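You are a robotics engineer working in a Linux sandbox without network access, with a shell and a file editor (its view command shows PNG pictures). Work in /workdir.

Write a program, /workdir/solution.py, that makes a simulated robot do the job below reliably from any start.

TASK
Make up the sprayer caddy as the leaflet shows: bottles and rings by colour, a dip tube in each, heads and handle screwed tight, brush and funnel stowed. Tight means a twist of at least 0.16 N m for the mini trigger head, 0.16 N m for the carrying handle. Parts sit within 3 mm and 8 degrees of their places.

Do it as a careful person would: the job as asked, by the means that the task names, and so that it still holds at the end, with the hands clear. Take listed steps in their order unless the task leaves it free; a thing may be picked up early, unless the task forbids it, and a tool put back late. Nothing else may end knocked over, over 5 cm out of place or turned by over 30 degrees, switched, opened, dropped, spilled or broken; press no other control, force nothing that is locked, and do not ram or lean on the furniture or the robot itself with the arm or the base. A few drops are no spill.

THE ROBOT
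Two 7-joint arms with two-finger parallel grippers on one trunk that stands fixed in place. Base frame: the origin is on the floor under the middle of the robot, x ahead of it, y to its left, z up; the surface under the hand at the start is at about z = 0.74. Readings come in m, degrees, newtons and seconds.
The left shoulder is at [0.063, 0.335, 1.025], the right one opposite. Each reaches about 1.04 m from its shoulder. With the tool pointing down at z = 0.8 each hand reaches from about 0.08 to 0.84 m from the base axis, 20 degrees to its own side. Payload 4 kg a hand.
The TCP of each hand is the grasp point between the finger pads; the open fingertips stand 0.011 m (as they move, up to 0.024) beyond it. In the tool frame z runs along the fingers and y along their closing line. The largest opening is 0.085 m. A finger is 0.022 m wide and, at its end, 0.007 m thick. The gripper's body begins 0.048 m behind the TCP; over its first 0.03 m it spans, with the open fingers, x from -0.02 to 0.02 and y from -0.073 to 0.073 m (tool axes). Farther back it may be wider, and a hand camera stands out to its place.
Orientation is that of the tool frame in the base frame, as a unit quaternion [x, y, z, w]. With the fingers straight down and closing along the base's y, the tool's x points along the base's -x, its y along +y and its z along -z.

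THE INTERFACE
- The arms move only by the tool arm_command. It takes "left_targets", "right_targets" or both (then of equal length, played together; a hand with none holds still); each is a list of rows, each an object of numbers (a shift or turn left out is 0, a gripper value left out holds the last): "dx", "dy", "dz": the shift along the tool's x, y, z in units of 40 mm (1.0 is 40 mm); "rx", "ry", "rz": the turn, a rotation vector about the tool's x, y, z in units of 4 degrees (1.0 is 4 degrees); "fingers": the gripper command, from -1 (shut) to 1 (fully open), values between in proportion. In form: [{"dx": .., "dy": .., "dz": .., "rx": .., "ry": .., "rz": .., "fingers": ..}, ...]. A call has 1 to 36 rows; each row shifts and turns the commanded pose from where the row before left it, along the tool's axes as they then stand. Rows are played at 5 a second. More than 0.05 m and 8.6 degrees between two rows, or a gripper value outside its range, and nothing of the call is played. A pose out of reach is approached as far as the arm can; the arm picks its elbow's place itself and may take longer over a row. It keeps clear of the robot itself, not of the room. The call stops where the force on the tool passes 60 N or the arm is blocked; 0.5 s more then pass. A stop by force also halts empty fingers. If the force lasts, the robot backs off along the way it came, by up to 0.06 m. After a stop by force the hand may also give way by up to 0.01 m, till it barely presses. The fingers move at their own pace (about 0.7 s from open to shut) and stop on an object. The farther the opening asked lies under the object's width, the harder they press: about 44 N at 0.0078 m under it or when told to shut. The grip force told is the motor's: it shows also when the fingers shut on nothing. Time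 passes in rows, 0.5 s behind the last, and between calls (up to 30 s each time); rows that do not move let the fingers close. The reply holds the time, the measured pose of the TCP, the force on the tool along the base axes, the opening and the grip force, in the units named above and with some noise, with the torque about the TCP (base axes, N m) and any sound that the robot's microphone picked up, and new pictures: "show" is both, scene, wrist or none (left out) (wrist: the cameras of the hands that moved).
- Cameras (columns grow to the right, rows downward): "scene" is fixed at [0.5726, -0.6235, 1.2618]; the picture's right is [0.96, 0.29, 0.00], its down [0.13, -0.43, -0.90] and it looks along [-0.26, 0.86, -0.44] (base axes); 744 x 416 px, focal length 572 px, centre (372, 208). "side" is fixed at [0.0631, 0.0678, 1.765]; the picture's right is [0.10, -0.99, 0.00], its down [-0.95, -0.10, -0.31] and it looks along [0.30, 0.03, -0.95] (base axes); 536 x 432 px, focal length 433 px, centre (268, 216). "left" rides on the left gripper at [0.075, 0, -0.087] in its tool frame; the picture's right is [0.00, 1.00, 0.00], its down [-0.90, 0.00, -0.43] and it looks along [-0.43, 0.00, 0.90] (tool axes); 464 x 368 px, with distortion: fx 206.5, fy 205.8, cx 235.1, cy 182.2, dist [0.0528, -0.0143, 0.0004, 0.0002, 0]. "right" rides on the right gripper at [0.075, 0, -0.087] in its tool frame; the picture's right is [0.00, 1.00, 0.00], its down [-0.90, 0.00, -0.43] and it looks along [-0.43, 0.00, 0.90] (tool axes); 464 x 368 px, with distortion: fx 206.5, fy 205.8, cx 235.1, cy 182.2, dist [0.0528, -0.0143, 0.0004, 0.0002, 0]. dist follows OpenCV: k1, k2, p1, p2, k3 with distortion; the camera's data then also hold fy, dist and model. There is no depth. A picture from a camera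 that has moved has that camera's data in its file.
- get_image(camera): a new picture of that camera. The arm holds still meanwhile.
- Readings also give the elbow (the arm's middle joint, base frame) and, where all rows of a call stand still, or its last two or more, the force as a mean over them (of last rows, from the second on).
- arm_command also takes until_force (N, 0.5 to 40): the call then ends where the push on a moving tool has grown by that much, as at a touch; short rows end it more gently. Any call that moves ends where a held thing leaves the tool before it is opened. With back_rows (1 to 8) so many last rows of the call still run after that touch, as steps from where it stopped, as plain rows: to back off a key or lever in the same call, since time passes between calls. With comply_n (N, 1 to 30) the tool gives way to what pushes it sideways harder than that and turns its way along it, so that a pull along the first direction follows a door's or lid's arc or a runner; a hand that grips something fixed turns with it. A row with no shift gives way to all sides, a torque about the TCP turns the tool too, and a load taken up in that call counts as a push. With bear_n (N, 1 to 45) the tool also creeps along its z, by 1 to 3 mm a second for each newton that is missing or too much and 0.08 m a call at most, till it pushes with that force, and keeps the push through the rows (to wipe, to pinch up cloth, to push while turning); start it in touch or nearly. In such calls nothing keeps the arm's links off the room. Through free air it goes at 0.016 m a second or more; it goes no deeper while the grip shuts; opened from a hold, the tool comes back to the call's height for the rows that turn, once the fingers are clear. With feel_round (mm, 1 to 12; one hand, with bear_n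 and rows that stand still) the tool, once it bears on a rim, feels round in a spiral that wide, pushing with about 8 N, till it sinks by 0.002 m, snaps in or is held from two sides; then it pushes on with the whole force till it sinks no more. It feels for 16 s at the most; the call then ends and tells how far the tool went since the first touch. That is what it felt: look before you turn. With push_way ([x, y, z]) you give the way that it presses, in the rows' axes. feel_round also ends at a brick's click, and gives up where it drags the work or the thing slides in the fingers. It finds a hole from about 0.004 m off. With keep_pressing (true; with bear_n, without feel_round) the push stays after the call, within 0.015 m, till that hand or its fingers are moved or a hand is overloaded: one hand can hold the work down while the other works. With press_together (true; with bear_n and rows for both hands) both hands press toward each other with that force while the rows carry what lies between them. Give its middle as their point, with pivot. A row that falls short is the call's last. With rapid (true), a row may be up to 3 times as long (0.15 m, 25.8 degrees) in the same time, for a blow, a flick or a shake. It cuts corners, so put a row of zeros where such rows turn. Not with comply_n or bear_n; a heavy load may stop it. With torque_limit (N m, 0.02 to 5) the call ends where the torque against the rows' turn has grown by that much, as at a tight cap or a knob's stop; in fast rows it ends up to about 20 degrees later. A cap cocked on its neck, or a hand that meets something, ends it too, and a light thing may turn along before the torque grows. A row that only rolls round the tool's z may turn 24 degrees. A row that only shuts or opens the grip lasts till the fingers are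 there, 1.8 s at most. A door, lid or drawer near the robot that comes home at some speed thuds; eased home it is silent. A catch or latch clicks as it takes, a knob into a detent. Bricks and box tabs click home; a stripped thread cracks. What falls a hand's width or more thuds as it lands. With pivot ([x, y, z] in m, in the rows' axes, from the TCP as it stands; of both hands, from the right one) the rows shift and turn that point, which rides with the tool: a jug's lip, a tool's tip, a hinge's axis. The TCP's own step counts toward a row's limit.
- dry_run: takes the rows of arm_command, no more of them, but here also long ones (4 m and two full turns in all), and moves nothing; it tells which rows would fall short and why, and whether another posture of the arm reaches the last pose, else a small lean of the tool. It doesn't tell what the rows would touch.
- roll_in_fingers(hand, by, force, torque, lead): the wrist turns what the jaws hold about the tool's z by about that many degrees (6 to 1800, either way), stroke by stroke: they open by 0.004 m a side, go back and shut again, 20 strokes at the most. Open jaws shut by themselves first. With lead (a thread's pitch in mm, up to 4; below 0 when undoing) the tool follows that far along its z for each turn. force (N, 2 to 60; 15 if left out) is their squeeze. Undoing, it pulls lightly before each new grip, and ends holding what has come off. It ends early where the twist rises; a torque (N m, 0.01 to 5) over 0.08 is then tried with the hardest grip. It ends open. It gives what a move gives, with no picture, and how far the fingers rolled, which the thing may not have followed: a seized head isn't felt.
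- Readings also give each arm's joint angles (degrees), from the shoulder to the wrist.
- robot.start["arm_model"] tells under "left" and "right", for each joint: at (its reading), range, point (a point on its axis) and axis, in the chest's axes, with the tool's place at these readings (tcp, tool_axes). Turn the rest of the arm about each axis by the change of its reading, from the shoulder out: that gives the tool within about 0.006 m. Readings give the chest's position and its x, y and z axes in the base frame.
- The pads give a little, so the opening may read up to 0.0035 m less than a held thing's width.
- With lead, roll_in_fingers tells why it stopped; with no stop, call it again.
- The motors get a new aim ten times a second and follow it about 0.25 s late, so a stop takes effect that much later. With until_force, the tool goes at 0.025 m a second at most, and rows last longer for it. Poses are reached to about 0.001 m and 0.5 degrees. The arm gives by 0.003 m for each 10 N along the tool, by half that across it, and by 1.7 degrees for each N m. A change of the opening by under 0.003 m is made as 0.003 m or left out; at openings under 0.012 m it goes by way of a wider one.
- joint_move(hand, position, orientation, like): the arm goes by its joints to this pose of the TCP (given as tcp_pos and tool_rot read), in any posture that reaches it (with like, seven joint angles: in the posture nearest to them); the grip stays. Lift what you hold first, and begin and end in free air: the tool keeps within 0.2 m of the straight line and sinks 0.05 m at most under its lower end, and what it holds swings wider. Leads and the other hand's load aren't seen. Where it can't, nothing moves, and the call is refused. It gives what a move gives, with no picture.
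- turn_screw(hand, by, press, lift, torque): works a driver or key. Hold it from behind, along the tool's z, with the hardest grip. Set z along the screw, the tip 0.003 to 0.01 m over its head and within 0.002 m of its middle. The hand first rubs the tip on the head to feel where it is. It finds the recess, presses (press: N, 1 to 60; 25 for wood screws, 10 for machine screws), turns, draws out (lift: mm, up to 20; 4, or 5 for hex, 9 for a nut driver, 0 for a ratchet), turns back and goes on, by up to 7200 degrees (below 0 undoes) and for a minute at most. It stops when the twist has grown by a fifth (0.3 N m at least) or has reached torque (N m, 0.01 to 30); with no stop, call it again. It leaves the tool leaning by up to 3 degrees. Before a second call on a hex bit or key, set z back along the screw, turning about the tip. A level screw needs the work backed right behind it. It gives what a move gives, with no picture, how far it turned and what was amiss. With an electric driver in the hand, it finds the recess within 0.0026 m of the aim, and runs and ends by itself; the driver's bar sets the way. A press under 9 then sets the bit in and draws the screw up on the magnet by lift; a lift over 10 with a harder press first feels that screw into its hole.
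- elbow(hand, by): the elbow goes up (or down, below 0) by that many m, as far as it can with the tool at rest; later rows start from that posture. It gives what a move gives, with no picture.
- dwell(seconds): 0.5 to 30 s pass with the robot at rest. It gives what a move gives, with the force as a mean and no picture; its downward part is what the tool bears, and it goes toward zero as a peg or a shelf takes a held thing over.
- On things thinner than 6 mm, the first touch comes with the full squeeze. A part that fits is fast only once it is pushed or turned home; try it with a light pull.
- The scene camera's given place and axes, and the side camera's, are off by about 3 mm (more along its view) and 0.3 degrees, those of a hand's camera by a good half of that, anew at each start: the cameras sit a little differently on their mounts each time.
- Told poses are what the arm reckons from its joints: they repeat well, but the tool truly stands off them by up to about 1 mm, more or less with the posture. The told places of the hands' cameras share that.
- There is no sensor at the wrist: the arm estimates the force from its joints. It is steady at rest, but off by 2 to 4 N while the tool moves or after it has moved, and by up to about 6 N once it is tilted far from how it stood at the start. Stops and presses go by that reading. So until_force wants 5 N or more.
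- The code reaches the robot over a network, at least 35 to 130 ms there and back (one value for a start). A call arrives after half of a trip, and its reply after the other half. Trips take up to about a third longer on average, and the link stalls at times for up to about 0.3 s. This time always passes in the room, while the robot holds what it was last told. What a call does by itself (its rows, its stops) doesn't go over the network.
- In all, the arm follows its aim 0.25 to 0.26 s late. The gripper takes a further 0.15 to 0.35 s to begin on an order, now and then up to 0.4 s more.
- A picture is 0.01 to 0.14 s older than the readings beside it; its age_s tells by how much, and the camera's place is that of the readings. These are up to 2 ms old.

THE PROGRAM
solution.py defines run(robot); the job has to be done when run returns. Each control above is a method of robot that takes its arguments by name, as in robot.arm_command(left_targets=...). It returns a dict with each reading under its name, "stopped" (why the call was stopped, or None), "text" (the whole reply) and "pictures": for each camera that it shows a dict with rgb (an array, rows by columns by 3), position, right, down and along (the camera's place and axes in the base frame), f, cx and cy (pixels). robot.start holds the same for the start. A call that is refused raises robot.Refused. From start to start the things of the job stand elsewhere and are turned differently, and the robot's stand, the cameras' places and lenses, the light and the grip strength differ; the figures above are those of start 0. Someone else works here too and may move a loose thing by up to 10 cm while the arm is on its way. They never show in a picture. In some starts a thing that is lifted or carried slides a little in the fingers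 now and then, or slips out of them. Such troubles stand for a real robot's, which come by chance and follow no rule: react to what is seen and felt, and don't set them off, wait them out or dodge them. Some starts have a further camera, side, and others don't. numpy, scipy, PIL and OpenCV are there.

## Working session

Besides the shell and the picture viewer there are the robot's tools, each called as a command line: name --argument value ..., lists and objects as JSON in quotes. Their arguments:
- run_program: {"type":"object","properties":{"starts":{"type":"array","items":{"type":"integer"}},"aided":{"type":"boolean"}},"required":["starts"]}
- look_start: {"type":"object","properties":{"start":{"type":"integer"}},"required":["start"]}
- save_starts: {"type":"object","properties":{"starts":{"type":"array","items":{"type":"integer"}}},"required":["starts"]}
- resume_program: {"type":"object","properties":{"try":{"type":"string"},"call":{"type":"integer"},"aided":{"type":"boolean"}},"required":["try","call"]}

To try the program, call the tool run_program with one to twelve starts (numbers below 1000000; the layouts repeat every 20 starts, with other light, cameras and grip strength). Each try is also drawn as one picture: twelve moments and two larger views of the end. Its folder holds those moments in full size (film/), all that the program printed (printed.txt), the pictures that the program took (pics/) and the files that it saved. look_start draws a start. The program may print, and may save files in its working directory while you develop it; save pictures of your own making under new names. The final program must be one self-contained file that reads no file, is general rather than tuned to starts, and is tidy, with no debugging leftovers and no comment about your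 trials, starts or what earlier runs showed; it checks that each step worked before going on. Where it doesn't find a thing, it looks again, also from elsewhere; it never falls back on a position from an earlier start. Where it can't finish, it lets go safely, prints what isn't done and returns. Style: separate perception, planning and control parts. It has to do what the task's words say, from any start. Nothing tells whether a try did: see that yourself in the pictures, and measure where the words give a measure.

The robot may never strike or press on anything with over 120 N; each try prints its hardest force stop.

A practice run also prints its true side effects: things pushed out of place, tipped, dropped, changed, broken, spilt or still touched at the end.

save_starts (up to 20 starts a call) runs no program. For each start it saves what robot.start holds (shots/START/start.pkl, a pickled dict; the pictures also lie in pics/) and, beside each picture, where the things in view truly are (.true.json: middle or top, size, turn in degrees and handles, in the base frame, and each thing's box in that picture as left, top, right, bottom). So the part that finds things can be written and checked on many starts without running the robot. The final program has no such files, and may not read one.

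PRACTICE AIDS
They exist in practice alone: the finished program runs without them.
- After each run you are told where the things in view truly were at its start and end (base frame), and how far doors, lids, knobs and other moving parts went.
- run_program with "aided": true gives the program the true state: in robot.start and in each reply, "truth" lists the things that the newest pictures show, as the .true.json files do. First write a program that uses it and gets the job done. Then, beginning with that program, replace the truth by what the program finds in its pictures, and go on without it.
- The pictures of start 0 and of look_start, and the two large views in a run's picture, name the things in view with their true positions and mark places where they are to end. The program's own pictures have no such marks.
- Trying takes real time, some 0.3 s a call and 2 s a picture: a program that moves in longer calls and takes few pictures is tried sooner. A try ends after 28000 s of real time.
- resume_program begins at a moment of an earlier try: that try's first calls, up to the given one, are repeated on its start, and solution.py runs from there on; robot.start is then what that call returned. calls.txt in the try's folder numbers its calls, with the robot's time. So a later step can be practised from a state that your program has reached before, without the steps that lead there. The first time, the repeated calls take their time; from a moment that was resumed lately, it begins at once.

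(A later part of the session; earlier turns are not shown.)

```bash
cd /workdir; cat src/f3_skills.py
```

```text
# ======================================================================================
# Control: taking, passing, fitting and tightening parts
# ======================================================================================

SQUEEZE = 0.008         # how far under a part's width the fingers are told to close
TOUCH = 7.0             # the push, in newtons, that counts as having arrived on something
HOLD_DOWN = 18.0        # the push that keeps the caddy from turning along with a tight thread
TIGHT = 0.35            # the twist, in N m, to which threads are tightened: what is asked, plus the readings' error
LAST_TURN = 65.0        # the last degrees of a thread, which are taken in small steps


class Moved(Exception):
    """Something is not where it was when the step was planned."""


def aligned(place, seat, turns):
    """The seat, spun about its axis as near to a part's present pose as the part's symmetry allows."""
    R = swing(place[:3, 2], seat[:3, 2]) @ place[:3, :3]
    if turns:
        R = turn(Z, wrap(heading(seat[:3, 0]) - heading(R[:, 0]), 360 / turns)) @ R
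    return pose(seat[:3, 3], R)


def tap_offsets(first_way, done, count):
    """Sideways shifts at which to try for a mouth: the aim itself, then on outward from where the last tries ended."""
    circles = ((0.8 * MM, 6), (1.55 * MM, 12), (2.3 * MM, 12))
    offsets = [radius * turn(Z, 360 * (k // 2) / n + 180 * (k % 2)) @ first_way for radius, n in circles for k in range(n)]
    first = done - done // count
    return [np.zeros(3)] + [offsets[(first + k) % len(offsets)] for k in range(count - 1)]


def is_tight(twists):
    """Whether the last twists, counted from that of free turning, show a tight thread in spite of their noise."""
    return sum(twists[-3:]) > 3 * TIGHT or sum(twists[-1:]) > TIGHT + 0.4


class Hands:
    """The skills. Each one checks its result and raises Trouble or Moved where it falls short."""

    def __init__(self, body, scene, pilot):
        self.body, self.scene, self.pilot = body, scene, pilot
        self.grasp = None       # with which the part is held
        self.hold = None
        self.doubts = 0         # how often that hold has given reason to take the part anew
        self.target = None      # the stop that a hand is working at
        self.misses = []        # the tool poses of those at which it has failed

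    def planner(self, part, least_room=1.5 * MM):
        return Planner(self.body.arms, self.scene.things, self.scene.bench,
                       {hand: self.body.joints(hand) for hand in HANDS}, part, least_room, self.misses)

    def held(self, part):
        """The grasp as it is now, after what the pictures showed."""
        return Grasp(invert(part.pose), self.grasp.width, self.grasp.cost, self.grasp.final)

    def review(self, views, focus, reach=0.05):
        gone = self.scene.review(views, focus, reach) if views else []
        if gone:
            raise Moved(", ".join(thing.name for thing in gone))

    def close_on(self, hand, grasp):
        self.body.grip(hand, grasp.width - SQUEEZE)
        return self.body.holds(hand) and -5 * MM < self.body.opening(hand) - grasp.width < 3 * MM

    def measure(self, part, view):
        if self.scene.measure_load(part, view, self.hold).support <= Hold.LEAST_SUPPORT:
            self.doubts += 1
            raise Trouble(f"the {part.name} is not in the hand as it should be")
        if part.kind in ("ring", "handle") and self.grasp.final and self.tipped(part):
            self.doubts += 2
            raise Trouble(f"the {part.name} has tipped in the fingers")

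    def tipped(self, part):
        return angle_between(self.grasp.tool[2, :3], part.pose[:3, 2]) > 8

    def grip_resting(self, part, stop, least_room):
        """Closes a hand on a resting part, and looks at it on the way."""
        hand, spin, self.target = stop.hand, invert(part.pose) @ stop.place, stop

        def follow_part():
            stop.place = part.pose @ spin
            if not self.planner(part, least_room - 1.2 * MM).complete(stop, stop.rise, [stop.way]):
                raise Moved(part.name)

        self.pilot.park(OTHER[hand])
        self.body.grip(hand, stop.opening)
        views = self.pilot.overlook(hand, stop.backed_off, stop.tool[:3, 3])
        self.review(views, part.centre)
        for _ in range(3):
            follow_part()
            self.pilot.travel(hand, stop.backed_off)
            views.append(self.pilot.look(hand))
            self.review(views, part.centre)
            if difference(part, stop.place, part.pose) < 4 * MM:
                break
        follow_part()
        if abs(self.body.opening(hand) - stop.opening) > 2 * MM:
            self.body.grip(hand, stop.opening)
        self.pilot.creep(hand, stop.backed_off)
        self.body.move(hand, stop.tool, step=0.005, until_force=TOUCH)
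        if gap(self.body.tool(hand), stop.tool) > 2.5 * MM or not self.close_on(hand, stop.grasp):
            self.let_go(hand, stop.opening)
            raise Trouble(f"the {hand} hand did not get hold of the {part.name}")
        self.grasp = stop.grasp

    def take(self, part, stop, least_room):
        hand = stop.hand
        self.grip_resting(part, stop, least_room)
        part.pose, part.hand = invert(self.body.tool(hand)) @ stop.place, hand
        part.pose[1, 3] = invert(stop.grasp.tool)[1, 3]
        self.hold, self.doubts = Hold(part.pose, SURE if stop.place[2, 2] > 0.9999 else UNSURE), 0
        self.pilot.creep(hand, stop.lifted, stop.clear)
        self.measure(part, self.pilot.look(hand))

    def let_go(self, hand, opening, distance=BACK_OFF):
        self.body.grip(hand, opening)
        self.pilot.creep(hand, advanced(self.body.tool(hand), -distance))

    def hand_over(self, part, meeting):
        giver, taker, grasp = part.hand, meeting.taker, meeting.grasp
        self.doubts += 1
        self.pilot.park(taker)
        self.pilot.travel(giver, meeting.place @ invert(part.pose))
        self.body.grip(taker, grasp.width + 0.014)
        tool = meeting.place @ grasp.tool
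        afar = self.pilot.look_from(taker, [tool @ pose([-aside, 0, -back]) for aside in (0.06, 0.03, 0) for back in (0.07, 0.09)])
        views = [afar] if afar else []
        self.pilot.travel(taker, advanced(tool, -BACK_OFF))
        sighting = self.scene.measure_offered(part, views + [self.pilot.look(taker)])
        self.pilot.check_load(giver)
        if not sighting.credible:
            raise Trouble(f"the {taker} hand does not see the {part.name} where it is held out")
        place = self.body.tool(giver) @ sighting.thing.pose
        tool = place @ grasp.tool
        self.pilot.creep(taker, advanced(tool, -BACK_OFF))
        self.pilot.creep(taker, tool)
        if not self.close_on(taker, grasp):
            self.let_go(taker, grasp.width + 0.014)
            raise Trouble(f"the {taker} hand did not get hold of the {part.name}")
        part.pose, part.hand = invert(grasp.tool), taker
        opening, self.grasp, self.hold, self.doubts = self.grasp.width + 0.014, grasp, Hold(part.pose, UNSURE), 0
        self.let_go(giver, opening, BACK_OFF + 0.02)
        self.pilot.park(giver)
        self.measure(part, self.pilot.look(taker))

    def set_down(self, part, stop):
        hand, self.target = stop.hand, stop
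        self.pilot.park(OTHER[hand])
        self.review(self.pilot.overlook(hand, stop.clear, stop.place[:3, 3]), stop.place[:3, 3])
        self.pilot.travel(hand, stop.clear)
        self.scene.measure_load(part, self.pilot.look(hand), self.hold)
        tool = stop.place @ invert(part.pose)
        self.pilot.creep(hand, shifted(tool, 8 * MM * Z))
        self.body.move(hand, shifted(tool, -5 * MM * Z), step=1.2 * MM, until_force=TOUCH)
        self.pilot.check_load(hand)
        part.pose, part.hand = stop.place, None
        self.let_go(hand, stop.opening)

    def put_away(self, part):
        """Leaves a held part on the table in a steady pose; failing that as it hangs, and failing that on what is under it."""
        self.doubts += 1
        hand, planner = part.hand, self.planner(part, 0.0)
        if self.doubts < 6:
            stop = cheapest(stop for stops in planner.set_downs([(hand, self.held(part))]) for stop in stops.values())
            if stop:
                return self.set_down(part, stop)
        tool = self.body.tool(hand)
        tool = shifted(tool, (TABLE - self.pilot.posture(hand).lowest(tool)) * Z)
        if self.doubts < 8:
            self.pilot.park(OTHER[hand])
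            self.pilot.reach_any(hand, [shifted(tool, (spot - carry(tool, part.centre)) * [1, 1, 0] + 0.03 * Z)
                                        for spot in planner.free_spots(10)])
        drop = self.body.tool(hand)[2, 3] - tool[2, 3] + 0.01
        self.body.move(hand, shifted(self.body.tool(hand), -drop * Z), step=3 * MM, until_force=TOUCH)
        self.release(part)
        return self.let_go(hand, min(WIDEST, self.body.opening(hand) + 0.02))

    def release(self, part):
        """Notes that a part has left the hand for a place that is still to be found."""
        part.pose, part.hand = self.body.tool(part.hand) @ part.pose, None
        self.scene.lose(part)

    def line_up(self, part, slot, stop):
        """Brings the part to just over its slot's mouth; returns the tool pose at which it will be in."""
        hand, mouth = stop.hand, self.scene.seat(slot)[:3, 3] + slot.fit.depth * Z
        self.pilot.park(OTHER[hand])
        views = self.pilot.overlook(hand, stop.clear, mouth)
        self.review(views, self.scene.one("caddy").centre, 0)

        def aim():
            seat = shifted(self.scene.aim(slot, views), slot.fit.slide * Z)
            stop.place = aligned(stop.place, seat, 4 * (slot.kind == "bottle"))
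            stop.grasp = self.held(part)

        aim()
        self.pilot.travel(hand, stop.clear)
        self.pilot.creep(hand, shifted(stop.lifted, 2 * MM * Z))
        for _ in range(3):
            views.append(self.pilot.look(hand))
            before = stop.tool
            self.review(views, self.scene.one("caddy").centre, 0)
            self.measure(part, views[-1])
            aim()
            if gap(before, stop.tool) < 2.5 * MM and turn_between(before, stop.tool) < 2:
                break
            self.pilot.creep(hand, stop.lifted)

    def press_in(self, part, slot, stop):
        """Lowers the part into its slot, tapping round the mouth where it does not go in at once; False if it never does."""
        hand, fit = stop.hand, slot.fit
        height = fit.depth - fit.slide + 3 * MM
        beyond = 0 if fit.slide else -8 * MM if fit.thread else -3 * MM
        for offset in tap_offsets(unit(stop.tool[:3, 0] * [1, 1, 0]), self.hold.taps, fit.taps):
            levels = [height]
            while levels[-1] > beyond:
                slow = levels[-1] > height - 8 * MM or levels[-1] < 9 * MM
                levels.append(max(beyond, levels[-1] - (1.3 * MM if slow else 4 * MM)))
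            poses = [shifted(stop.tool, offset + level * Z) for level in levels]
            self.body.move(hand, poses[0], until_force=GUARD)
            self.body.play(hand, poses, until_force=TOUCH)
            self.pilot.check_load(hand)
            height = self.body.tool(hand)[2, 3] - stop.tool[2, 3]
            if height < fit.slack:
                return height > -6 * MM
            self.hold.taps += 1
            height += 2 * MM
            self.body.move(hand, shifted(self.body.tool(hand), 2 * MM * Z))
        return slot.kind == "head" and self.has_caught(slot, hand)

    def has_caught(self, slot, hand):
        """Tries a head that seems to stand on the rim with a short pull. If the bottle comes along, both are set back."""
        low = shifted(self.body.tool(hand), -2 * MM * Z)
        self.pilot.creep(hand, shifted(low, 0.022 * Z))
        caught = self.scene.has_risen(slot, self.pilot.look(hand), 0.022)
        if caught:
            self.body.move(hand, shifted(low, -3 * MM * Z), step=1.3 * MM, until_force=TOUCH)
        return caught

    def sits_square(self, part, stop):
        """Whether a part that has met its slot's rim has kept its pose in the fingers."""
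        self.scene.measure_load(part, self.pilot.look(stop.hand), self.hold)
        self.doubts += self.tipped(part)
        return not self.tipped(part)

    def fit(self, part, slot, stop):
        hand, taps, self.target = stop.hand, self.hold.taps, stop
        self.line_up(part, slot, stop)
        went_in = self.press_in(part, slot, stop)
        if not went_in or (slot.kind == "ring" and self.hold.taps > taps and not self.sits_square(part, stop)):
            self.doubts += 1
            self.pilot.creep(hand, stop.lifted, stop.clear)
            raise Trouble(f"the {slot.name} does not go in")
        place = self.body.tool(hand) @ part.pose
        self.scene.put_in(slot, part, place)
        self.finish(slot, stop, place[:3, 3])

    def finish(self, slot, stop, axis_point):
        """Tightens the part if it has a thread, lets go of it and sees whether it sits as it should."""
        hand = stop.hand
        try:
            if slot.fit.thread:
                self.tighten(slot, hand, axis_point)
            slot.done = True
        finally:
            self.body.relax(hand)
            self.let_go(hand, stop.opening)
        views = [self.pilot.look(hand)]
        self.review(views, self.scene.one("caddy").centre, 0)
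        if not self.scene.inspect(slot, views):
            self.make_sure_of(slot)

    def make_sure_of(self, slot):
        """Looks at the slot's part from several sides, and gives it up for lost if it is not where it belongs."""
        views = self.pilot.scan_round(slot.part.centre, max(0.95, slot.part.centre[2] + 0.12))
        self.review(views, self.scene.one("caddy").centre, 0)
        if not self.scene.inspect(slot, views):
            self.scene.vacate(slot)
            raise Trouble(f"the {slot.name} does not sit as it should")

    def retighten(self, slot):
        """Takes hold of a part that has been left loose on its thread, and goes on."""
        part = slot.part
        self.make_sure_of(slot)
        planner = self.planner(part)
        nodes, rise = [node for node in planner.nodes if node[1].final], slot.fit.depth + slot.fit.thread + HOVER
        stop = cheapest(planner.stops(nodes, [part.pose], rise).values())
        if not stop:
            raise Trouble(f"no way to get hold of the {slot.name}")
        self.grip_resting(part, stop, 1.5 * MM)
        self.finish(slot, stop, stop.place[:3, 3])

    def free_turn(self, hand, axis_point, way, most):
        """How far the hand can turn about an upright axis: anticlockwise from above (way 1) or clockwise (way -1)."""
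        arm, space, tool = self.body.arms[hand], self.pilot.space(hand), self.body.tool(hand)
        q, free = self.body.joints(hand), 0
        while free < most:
            postures = arm.follow(q, [turned(tool, Z, way * (free + more), axis_point) for more in (5, 10)])
            if (postures is None or arm.margin(postures[-1]) < min(0, arm.margin(q))
                    or space.elbow_room(postures[-1:])[0] < min(0.012, space.elbow_room(q[None])[0])):
                break
            q, free = postures[-1], free + 10
        return min(free, most)

    def wind(self, slot, hand, axis_point, degrees, step, **options):
        """Turns the hand clockwise along the slot's thread."""
        aim, before = self.body.aims[hand], heading(self.body.tool(hand)[:3, 0])
        angles = np.linspace(0, degrees, 1 + int(np.ceil(degrees / step)))[1:]
        poses = [shifted(turned(aim, Z, -angle, axis_point), -slot.fit.thread * angle / slot.fit.winding * Z) for angle in angles]
        self.body.play(hand, poses, still=2, **options)
        angle = (before - heading(self.body.tool(hand)[:3, 0]) + 10) % 360 - 10
        slot.wound += angle
        slot.spin -= angle

    def regrip(self, hand, axis_point):
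        """Opens wide, stands upright, goes back by half a turn if there is room for that, and grips again."""
        tool = self.body.tool(hand)
        tool = pose([*axis_point[:2], tool[2, 3]], swing(tool[:3, 2], -Z) @ tool[:3, :3])
        self.body.relax(hand)
        self.body.grip(hand, WIDEST)
        self.body.move(hand, tool)
        if self.free_turn(hand, axis_point, 1, 180) == 180:
            if not self.body.play(hand, [turned(tool, Z, angle, axis_point) for angle in np.linspace(0, 180, 25)[1:]]):
                raise Trouble(f"the {hand} hand met something while it turned back")
        elif self.free_turn(hand, axis_point, -1, 40) < 40:
            raise Trouble(f"the {hand} hand has no room to turn")
        if not self.close_on(hand, self.grasp):
            raise Trouble(f"the {hand} hand lost its grip")

    def tighten(self, slot, hand, axis_point):
        """Screws the slot's part down until the twist stays well over that of its free turning.

        It runs down in long strokes. The last of the way goes in small steps, while the hand holds the caddy down.
        A twist that comes before the thread's end counts only if it also pries the fingers open.
        """
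        self.body.rest(hand)
        idle, twists, width, wary_until = [0.0, self.body.twist(hand)], [], self.body.opening(hand), 0.0
        pried_open = False
        while not (is_tight(twists) and (pried_open or slot.to_go < LAST_TURN)):
            free = self.free_turn(hand, axis_point, -1, 250)
            if slot.to_go < -800:
                raise Trouble(f"the {slot.name} does not get tight")
            if free < 20:
                self.regrip(hand, axis_point)
                twists, width = [], self.body.opening(hand)
            elif slot.to_go > LAST_TURN and slot.wound >= wary_until:
                stroke = min(free, slot.to_go - LAST_TURN + 5, 250 if slot.wound else 40)
                self.wind(slot, hand, axis_point, stroke, 7.5, bear_n=12, torque_limit=0.35)
                if self.body.readings["stopped"]:
                    wary_until = slot.wound + 60
                else:
                    idle, twists, width = idle + [self.body.twist(hand)], [], self.body.opening(hand)
            else:
                if self.body.push(hand) < HOLD_DOWN - 7:
                    self.body.play(hand, [], still=4, bear_n=HOLD_DOWN)
                near = sum(twists[-1:]) > TIGHT / 2 or -50 < wrap(slot.to_go) < 15
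                self.wind(slot, hand, axis_point, 4 if near else 10, 4, bear_n=HOLD_DOWN)
                pried_open = self.body.opening(hand) > width + 0.15 * MM
                twists.append(self.body.twist(hand) - np.median(idle[-5:]) + 0.1 * pried_open)
```

```bash
cd /workdir; cat src/g_job.py src/d_arm.py
```

```text
# ======================================================================================
# The job
# ======================================================================================

class Job:
    """Fills the caddy's slots in the leaflet's order."""

    PATIENCE = 8        # failures after which a slot is given up

    def __init__(self, robot):
        self.body = Body(robot)
        self.scene = Scene(Bench(self.nearest_wall()))
        self.pilot = Pilot(self.body, self.scene)
        self.hands = Hands(self.body, self.scene, self.pilot)
        self.slot = None        # the one that is being worked on
        self.sought = []        # lost things that have been looked for

    def nearest_wall(self):
        """The wall on the left can be no nearer than the left arm stands at the start."""
        hand = carry(self.body.tool("left"), whole_hand(WIDEST).corners)[:, 1].max()
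        arm = self.body.arms["left"].balls(self.body.joints("left"))[0][:, 1].max() + Arm.GIRTH
        return max(hand, arm, self.body.arms["left"].shoulder[1] + 0.12) + 5 * MM

    def wanted(self, kind, colour):
        """How many things of a kind and colour the job needs but has not found."""
        needed = sum((slot.kind, slot.colour) == (kind, colour) and not slot.part for slot in self.scene.slots)
        return (needed if kind in FITS else 1) - len(self.scene.loose(kind, colour))

    def find_all(self, views, kind, colour=None, **where):
        """Searches the views for what is wanted of a kind; if they fall short, returns the best false trail."""
        while self.wanted(kind, colour) > 0:
            sighting = self.scene.find(views, kind, colour, **where)
            if not sighting.credible:
                return sighting
        return None

    def survey(self):
        scene = self.scene
        fixed = [self.body.view(camera, picture) for camera, picture in self.body.robot.start["pictures"].items()
                 if camera not in HANDS]
        views = self.pilot.scan_table()
        for hand in HANDS:
            own = [view for view in views if view.hand == hand]
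            error = self.body.calibrate(hand, sorted(own, key=lambda view: view.pose[2, 2])[:2])
            for view in own:
                view.pose = view.pose @ error
        scene.bench = Bench(find_wall(views) or scene.bench.wall, find_edge(views))
        scene.things = scene.others(scene.one("unseen"))
        self.find_all(views, "caddy")
        self.find_all(views + fixed, "leaflet", area=np.array([[0.65, -0.15], [1.0, 0.45]]))
        for kind in ("rack", "board"):
            self.find_all(views, kind)
        for kind, colour in itertools.product(("bottle", "ring"), POCKETS):
            self.find_all(views + fixed * (kind == "bottle"), kind, colour)
        for kind in ("handle", "tube", "brush"):
            self.find_all(views, kind)
        board = scene.one("board")
        views = [view for view in views if view.hand == "right"]
        if board:
            along = board.pose[:3, 0] * np.sign(board.pose[0, 0])
            stations = (0.12, PITCHED), (0.06, FACING), (-0.06, FACING), (-0.17, FACING)
            views += self.pilot.scan("right", [(*(board.centre + offset * along)[:2], 0.9, lean) for offset, lean in stations])
        self.find_all(views, "funnel")
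        if board:
            self.find_all(views, "head", area=np.clip(board.centre[:2] + [[-0.28, -0.14], [0.28, 0.14]], *scene.area()))

    def hunt(self, kind, colour):
        """Looks for what is missing: round where it was last, all over the table, and closely at what looked most like it."""
        scene = self.scene

        def look_round(point, reach, fallen):
            views, area = self.pilot.scan_round(point), scene.area(point, reach)
            if self.find_all(views, kind, colour, area=area) and fallen:
                self.find_all(views, kind, colour, area=scene.area(point, 0.1), fallen=True)

        for old in [thing for thing in scene.last_seen if (thing.kind, thing.colour) == (kind, colour)]:
            if self.wanted(kind, colour) > 0:
                look_round(old.centre, 0.16, kind in FITS)
        if self.wanted(kind, colour) > 0:
            views = self.pilot.scan_table()
            trails = [self.find_all(views, kind, colour, area=area) for area in [scene.area(), *scene.tiles()]]
            trails = sorted((trail for trail in trails if trail and trail.in_sight), key=lambda trail: -trail.quality)
            for place in distinct(trails[0].thing, [trail.thing.pose for trail in trails], 0.1, 2) if trails else ():
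                if self.wanted(kind, colour) > 0:
                    look_round(carry(place, trails[0].thing.shape.centre), 0.08, kind in FITS)
        if self.wanted(kind, colour) <= 0:
            scene.last_seen = [thing for thing in scene.last_seen if (thing.kind, thing.colour) != (kind, colour)]

    def catch_up(self):
        """Looks for what has gone from its place, so that the hands can keep clear of it."""
        while news := [thing for thing in self.scene.last_seen if thing not in self.sought]:
            self.sought += [thing for thing in news if thing.name == news[0].name]
            self.hunt(news[0].kind, news[0].colour)
        if not self.scene.one("caddy"):
            self.hunt("caddy", None)
        if not self.scene.one("caddy"):
            raise Trouble("the caddy is nowhere to be seen")

    def choose(self, slots):
        """The slot, part and plan to go on with, and the least room that the plan leaves."""
        for least_room, detours in ((1.5 * MM, False), (1.5 * MM, True), (0.3 * MM, True), (-1 * MM, True)):
            best = Plan(), None, None
            for slot in slots if slots[0].colour else slots[:1]:
                for part in self.scene.loose(slot.kind, slot.colour):
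                    plan = self.hands.planner(part, least_room).plan(slot, self.scene.seat(slot), detours=detours)
                    best = min(best, (plan, slot, part), key=lambda option: option[0].cost)
                    if best[0].cost < (2.3 if part.pose[2, 2] < 0.9 else 0.8):
                        return *best, least_room
            if best[0].start:
                return *best, least_room
        raise Trouble(f"no way to take and fit the {slots[0].name}")

    def carry_on(self, slot, part):
        """Takes a held part one step nearer to its slot. One that is held badly is put down, to be taken anew."""
        for least_room in (1.5 * MM, 0.0) if self.hands.doubts < 2 else ():
            step = self.hands.planner(part, least_room).plan(slot, self.scene.seat(slot), self.hands.held(part)).step
            if isinstance(step, Meeting):
                return self.hands.hand_over(part, step)
            if step:
                return self.hands.fit(part, slot, step) if step.in_slot else self.hands.set_down(part, step)
        slot.failures += 0.5
        return self.hands.put_away(part)

    def advance(self, slots):
        """One step towards filling one of the slots, which are all of a kind."""
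        part = self.scene.load("left") or self.scene.load("right")
        if not part:
            slots = sorted(slots, key=lambda slot: (not slot.part, slot.failures))
            self.slot = slots[0]
        self.catch_up()
        if part:
            return self.carry_on(self.slot, part)
        if self.slot.part:
            return self.hands.retighten(self.slot)
        if not self.scene.loose(self.slot.kind, self.slot.colour):
            self.hunt(self.slot.kind, self.slot.colour)
            self.slot.failures += 2 * (not self.scene.loose(self.slot.kind, self.slot.colour))
        plan, self.slot, part, least_room = self.choose(slots)
        return self.hands.take(part, plan.start, least_room)

    def recover(self):
        """Sorts out what the hands hold after a step that failed, and looks whether things still stand as they did."""
        target, self.hands.target = self.hands.target, None
        for hand in HANDS:
            self.body.rest(hand)
            if self.scene.load(hand) and not self.body.holds(hand):
                self.hands.release(self.scene.load(hand))
                target = None
            elif self.body.holds(hand) and not self.scene.load(hand):
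                self.hands.let_go(hand, min(WIDEST, self.body.opening(hand) + 0.014))
        if target:
            self.hands.misses.append(target.tool)
            self.hands.doubts += 0.5 * (not target.in_slot)
            if not self.scene.load(target.hand):
                self.scene.review(self.pilot.scan_round(target.tool[:3, 3]), target.tool[:3, 3], 0.1)

    def attempt(self, step, *arguments):
        """Runs a step and returns how much of a failure it was, from 0 to 1."""
        try:
            step(*arguments)
            return 0.0
        except Moved as moved:
            print(f"Not where it was: {moved}.")
            return 0.5
        except Exception as trouble:
            print(f"Trouble: {trouble}.")
            if step != self.recover:
                self.attempt(self.recover)
            return 1.0

    def open_slots(self, kind):
        """The slots of a kind that are still worth a try and have all that goes under them."""
        slots = self.scene.slots
        return [slot for k, slot in enumerate(slots) if slot.kind == kind and not slot.done and slot.failures < self.PATIENCE
                and all(other.done for other in slots[:k] if slot.pocket and other.pocket == slot.pocket)]

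    def empty_hands(self):
        for hand, _ in itertools.product(HANDS, range(10)):
            if self.scene.load(hand):
                self.attempt(self.hands.put_away, self.scene.load(hand))

    def run(self):
        if self.attempt(self.survey):
            self.attempt(self.survey)
        for kind in FITS:
            while slots := self.open_slots(kind):
                failure = self.attempt(self.advance, slots)
                for slot in [self.slot] if self.slot in slots else slots:
                    slot.failures += failure
                if self.slot.failures >= self.PATIENCE:
                    self.empty_hands()
        for hand in HANDS:
            self.attempt(self.pilot.park, hand)
        undone = [slot.name for slot in self.scene.slots if not slot.done]
        print("Not done: " + ", ".join(undone) + "." if undone else "The caddy is made up.")


def run(robot):
    cv2.setNumThreads(1)
    Job(robot).run()
# ======================================================================================
# Planning: the arms
# ======================================================================================

class Arm:
    """Kinematics of one arm. Joint angles are in degrees; all methods take batches."""

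    # Working range of the joints: elbow up and wrist unflipped, so that postures connect smoothly.
    LOW = np.array([-150.0, -40.0, -100.0, 14.0, -155.0, 14.0, -166.0])
    HIGH = np.array([150.0, 95.0, 100.0, 141.0, 155.0, 112.0, 166.0])
    GIRTH = 0.065       # radius of the links

    def __init__(self, model, start):
        chest = pose(start["chest position"], np.array(start["chest axes"]).T)
        self.zero = np.array(model["at"])
        self.points = carry(chest, model["point"])
        self.axes = unit(np.array(model["axis"]) @ chest[:3, :3].T)
        self.tool = chest @ pose(model["tcp"], orthonormal(np.array(model["tool_axes"]).T))
        self.skews = np.array([np.cross(np.eye(3), axis) for axis in self.axes])
        self.shoulder = self.points[1]
        self.trunk = self.shoulder + np.outer([-0.2, -0.1, 0.0, 0.08], Z)     # balls that stay wherever the arm goes
        self.upper_arm = np.linalg.norm(self.points[3] - self.points[1])
        self.forearm = np.linalg.norm(self.points[5] - self.points[3])
        self.wrist_to_tcp = np.linalg.norm(self.tool[:3, 3] - self.points[5])

    def forward(self, q):
        """Tool poses, joint points and joint axes."""
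        angles = np.radians(np.atleast_2d(q) - self.zero)
        n = len(angles)
        R, t = np.tile(np.eye(3), (n, 1, 1)), np.zeros((n, 3))
        points, axes = np.empty((n, 7, 3)), np.empty((n, 7, 3))
        sin, cos = np.sin(angles)[..., None, None], np.cos(angles)[..., None, None]
        for j, skew in enumerate(self.skews):
            points[:, j], axes[:, j] = R @ self.points[j] + t, R @ self.axes[j]
            R = R @ (np.eye(3) + sin[:, j] * skew + (1 - cos[:, j]) * (skew @ skew))
            t = points[:, j] - R @ self.points[j]
        T = np.tile(np.eye(4), (n, 1, 1))
        T[:, :3, :3], T[:, :3, 3] = R @ self.tool[:3, :3], R @ self.tool[:3, 3] + t
        return T, points, axes

    def _linearise(self, q, goals):
        T, points, axes = self.forward(q)
        spin = Rotation.from_matrix(goals[:, :3, :3] @ T[:, :3, :3].transpose(0, 2, 1)).as_rotvec()
        error = np.hstack([goals[:, :3, 3] - T[:, :3, 3], 0.3 * spin])
        J = np.concatenate([np.cross(axes, T[:, None, :3, 3] - points), 0.3 * axes], axis=2)
        inverse = J @ np.linalg.inv(J.transpose(0, 2, 1) @ J + 1e-4 * np.eye(6))
        return error, J, inverse

    def _first_guess(self, goals):
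        wrist = goals[:, :3, 3] - self.wrist_to_tcp * goals[:, :3, 2] - self.shoulder
        a, b = self.upper_arm, self.forearm
        span = np.clip(np.linalg.norm(wrist, axis=1), 0.2, 0.995 * (a + b))
        q = np.zeros((len(goals), 7))
        q[:, 0] = np.sign(self.axes[0, 2]) * np.degrees(np.arctan2(wrist[:, 1], wrist[:, 0]))
        q[:, 1] = angle_between(wrist, Z) - np.degrees(np.arccos((a * a + span ** 2 - b * b) / (2 * a * span)))
        q[:, 3] = 180 - np.degrees(np.arccos((a * a + b * b - span ** 2) / (2 * a * b)))
        q[:, 5] = 60
        for joint, column in ((4, 2), (5, 2), (6, 0)):
            T, _, axes = self.forward(q)
            axis, have, want = axes[:, joint], T[:, :3, column], goals[:, :3, column]
            along = np.sum(have * axis, 1) * np.sum(want * axis, 1)
            q[:, joint] += np.degrees(np.arctan2(np.sum(np.cross(have, want) * axis, 1),
                                                 np.sum(have * want, 1) - along))
        return q

    def solve(self, goals):
        """A relaxed posture for each goal and its margin to the working range (negative: out of reach)."""
        goals = np.asarray(goals).reshape(-1, 4, 4)
        q = self._first_guess(goals)
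        for step in range(16):
            error, J, inverse = self._linearise(q, goals)
            relax = np.zeros_like(q)
            if step < 13:
                relax[:, 2] = -0.15 * q[:, 2]
                relax += 1.2 * (np.maximum(self.LOW + 20 - q, 0) - np.maximum(q - self.HIGH + 20, 0))
                relax[:, 6] = 0
                relax = np.radians(np.clip(relax, -20, 20))
            wanted = error - np.einsum("nji,nj->ni", J, relax)
            q = q + np.clip(np.degrees(relax + np.einsum("nji,ni->nj", inverse, wanted)), -25, 25)
        q = wrap(q)
        missed = np.linalg.norm(self._linearise(q, goals)[0], axis=1) > 1 * MM
        return q, np.where(missed, -99.0, self.margin(q))

    def follow(self, q, path):
        """The postures that least joint motion gives along a path of tool poses; None if it falls short."""
        postures, q = [], np.array([q], float)
        for goal in path:
            for _ in range(3):
                error, _, inverse = self._linearise(q, goal[None])
                q = q + np.degrees(inverse[0] @ error[0])
            if np.linalg.norm(error) > 4 * MM:
                return None
            postures.append(q[0])
        return np.array(postures)

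    def margin(self, q):
        return np.minimum(q - self.LOW, self.HIGH - q).min(axis=-1)

    def balls(self, q):
        """Centres of the balls that stand for the upper arm and the forearm."""
        joints = self.forward(q)[1][:, [1, 3, 5]]
        shares = np.linspace(0.2, 1, 5)[:, None]
        return (joints[:, :-1, None] * (1 - shares) + joints[:, 1:, None] * shares).reshape(len(joints), -1, 3)
```

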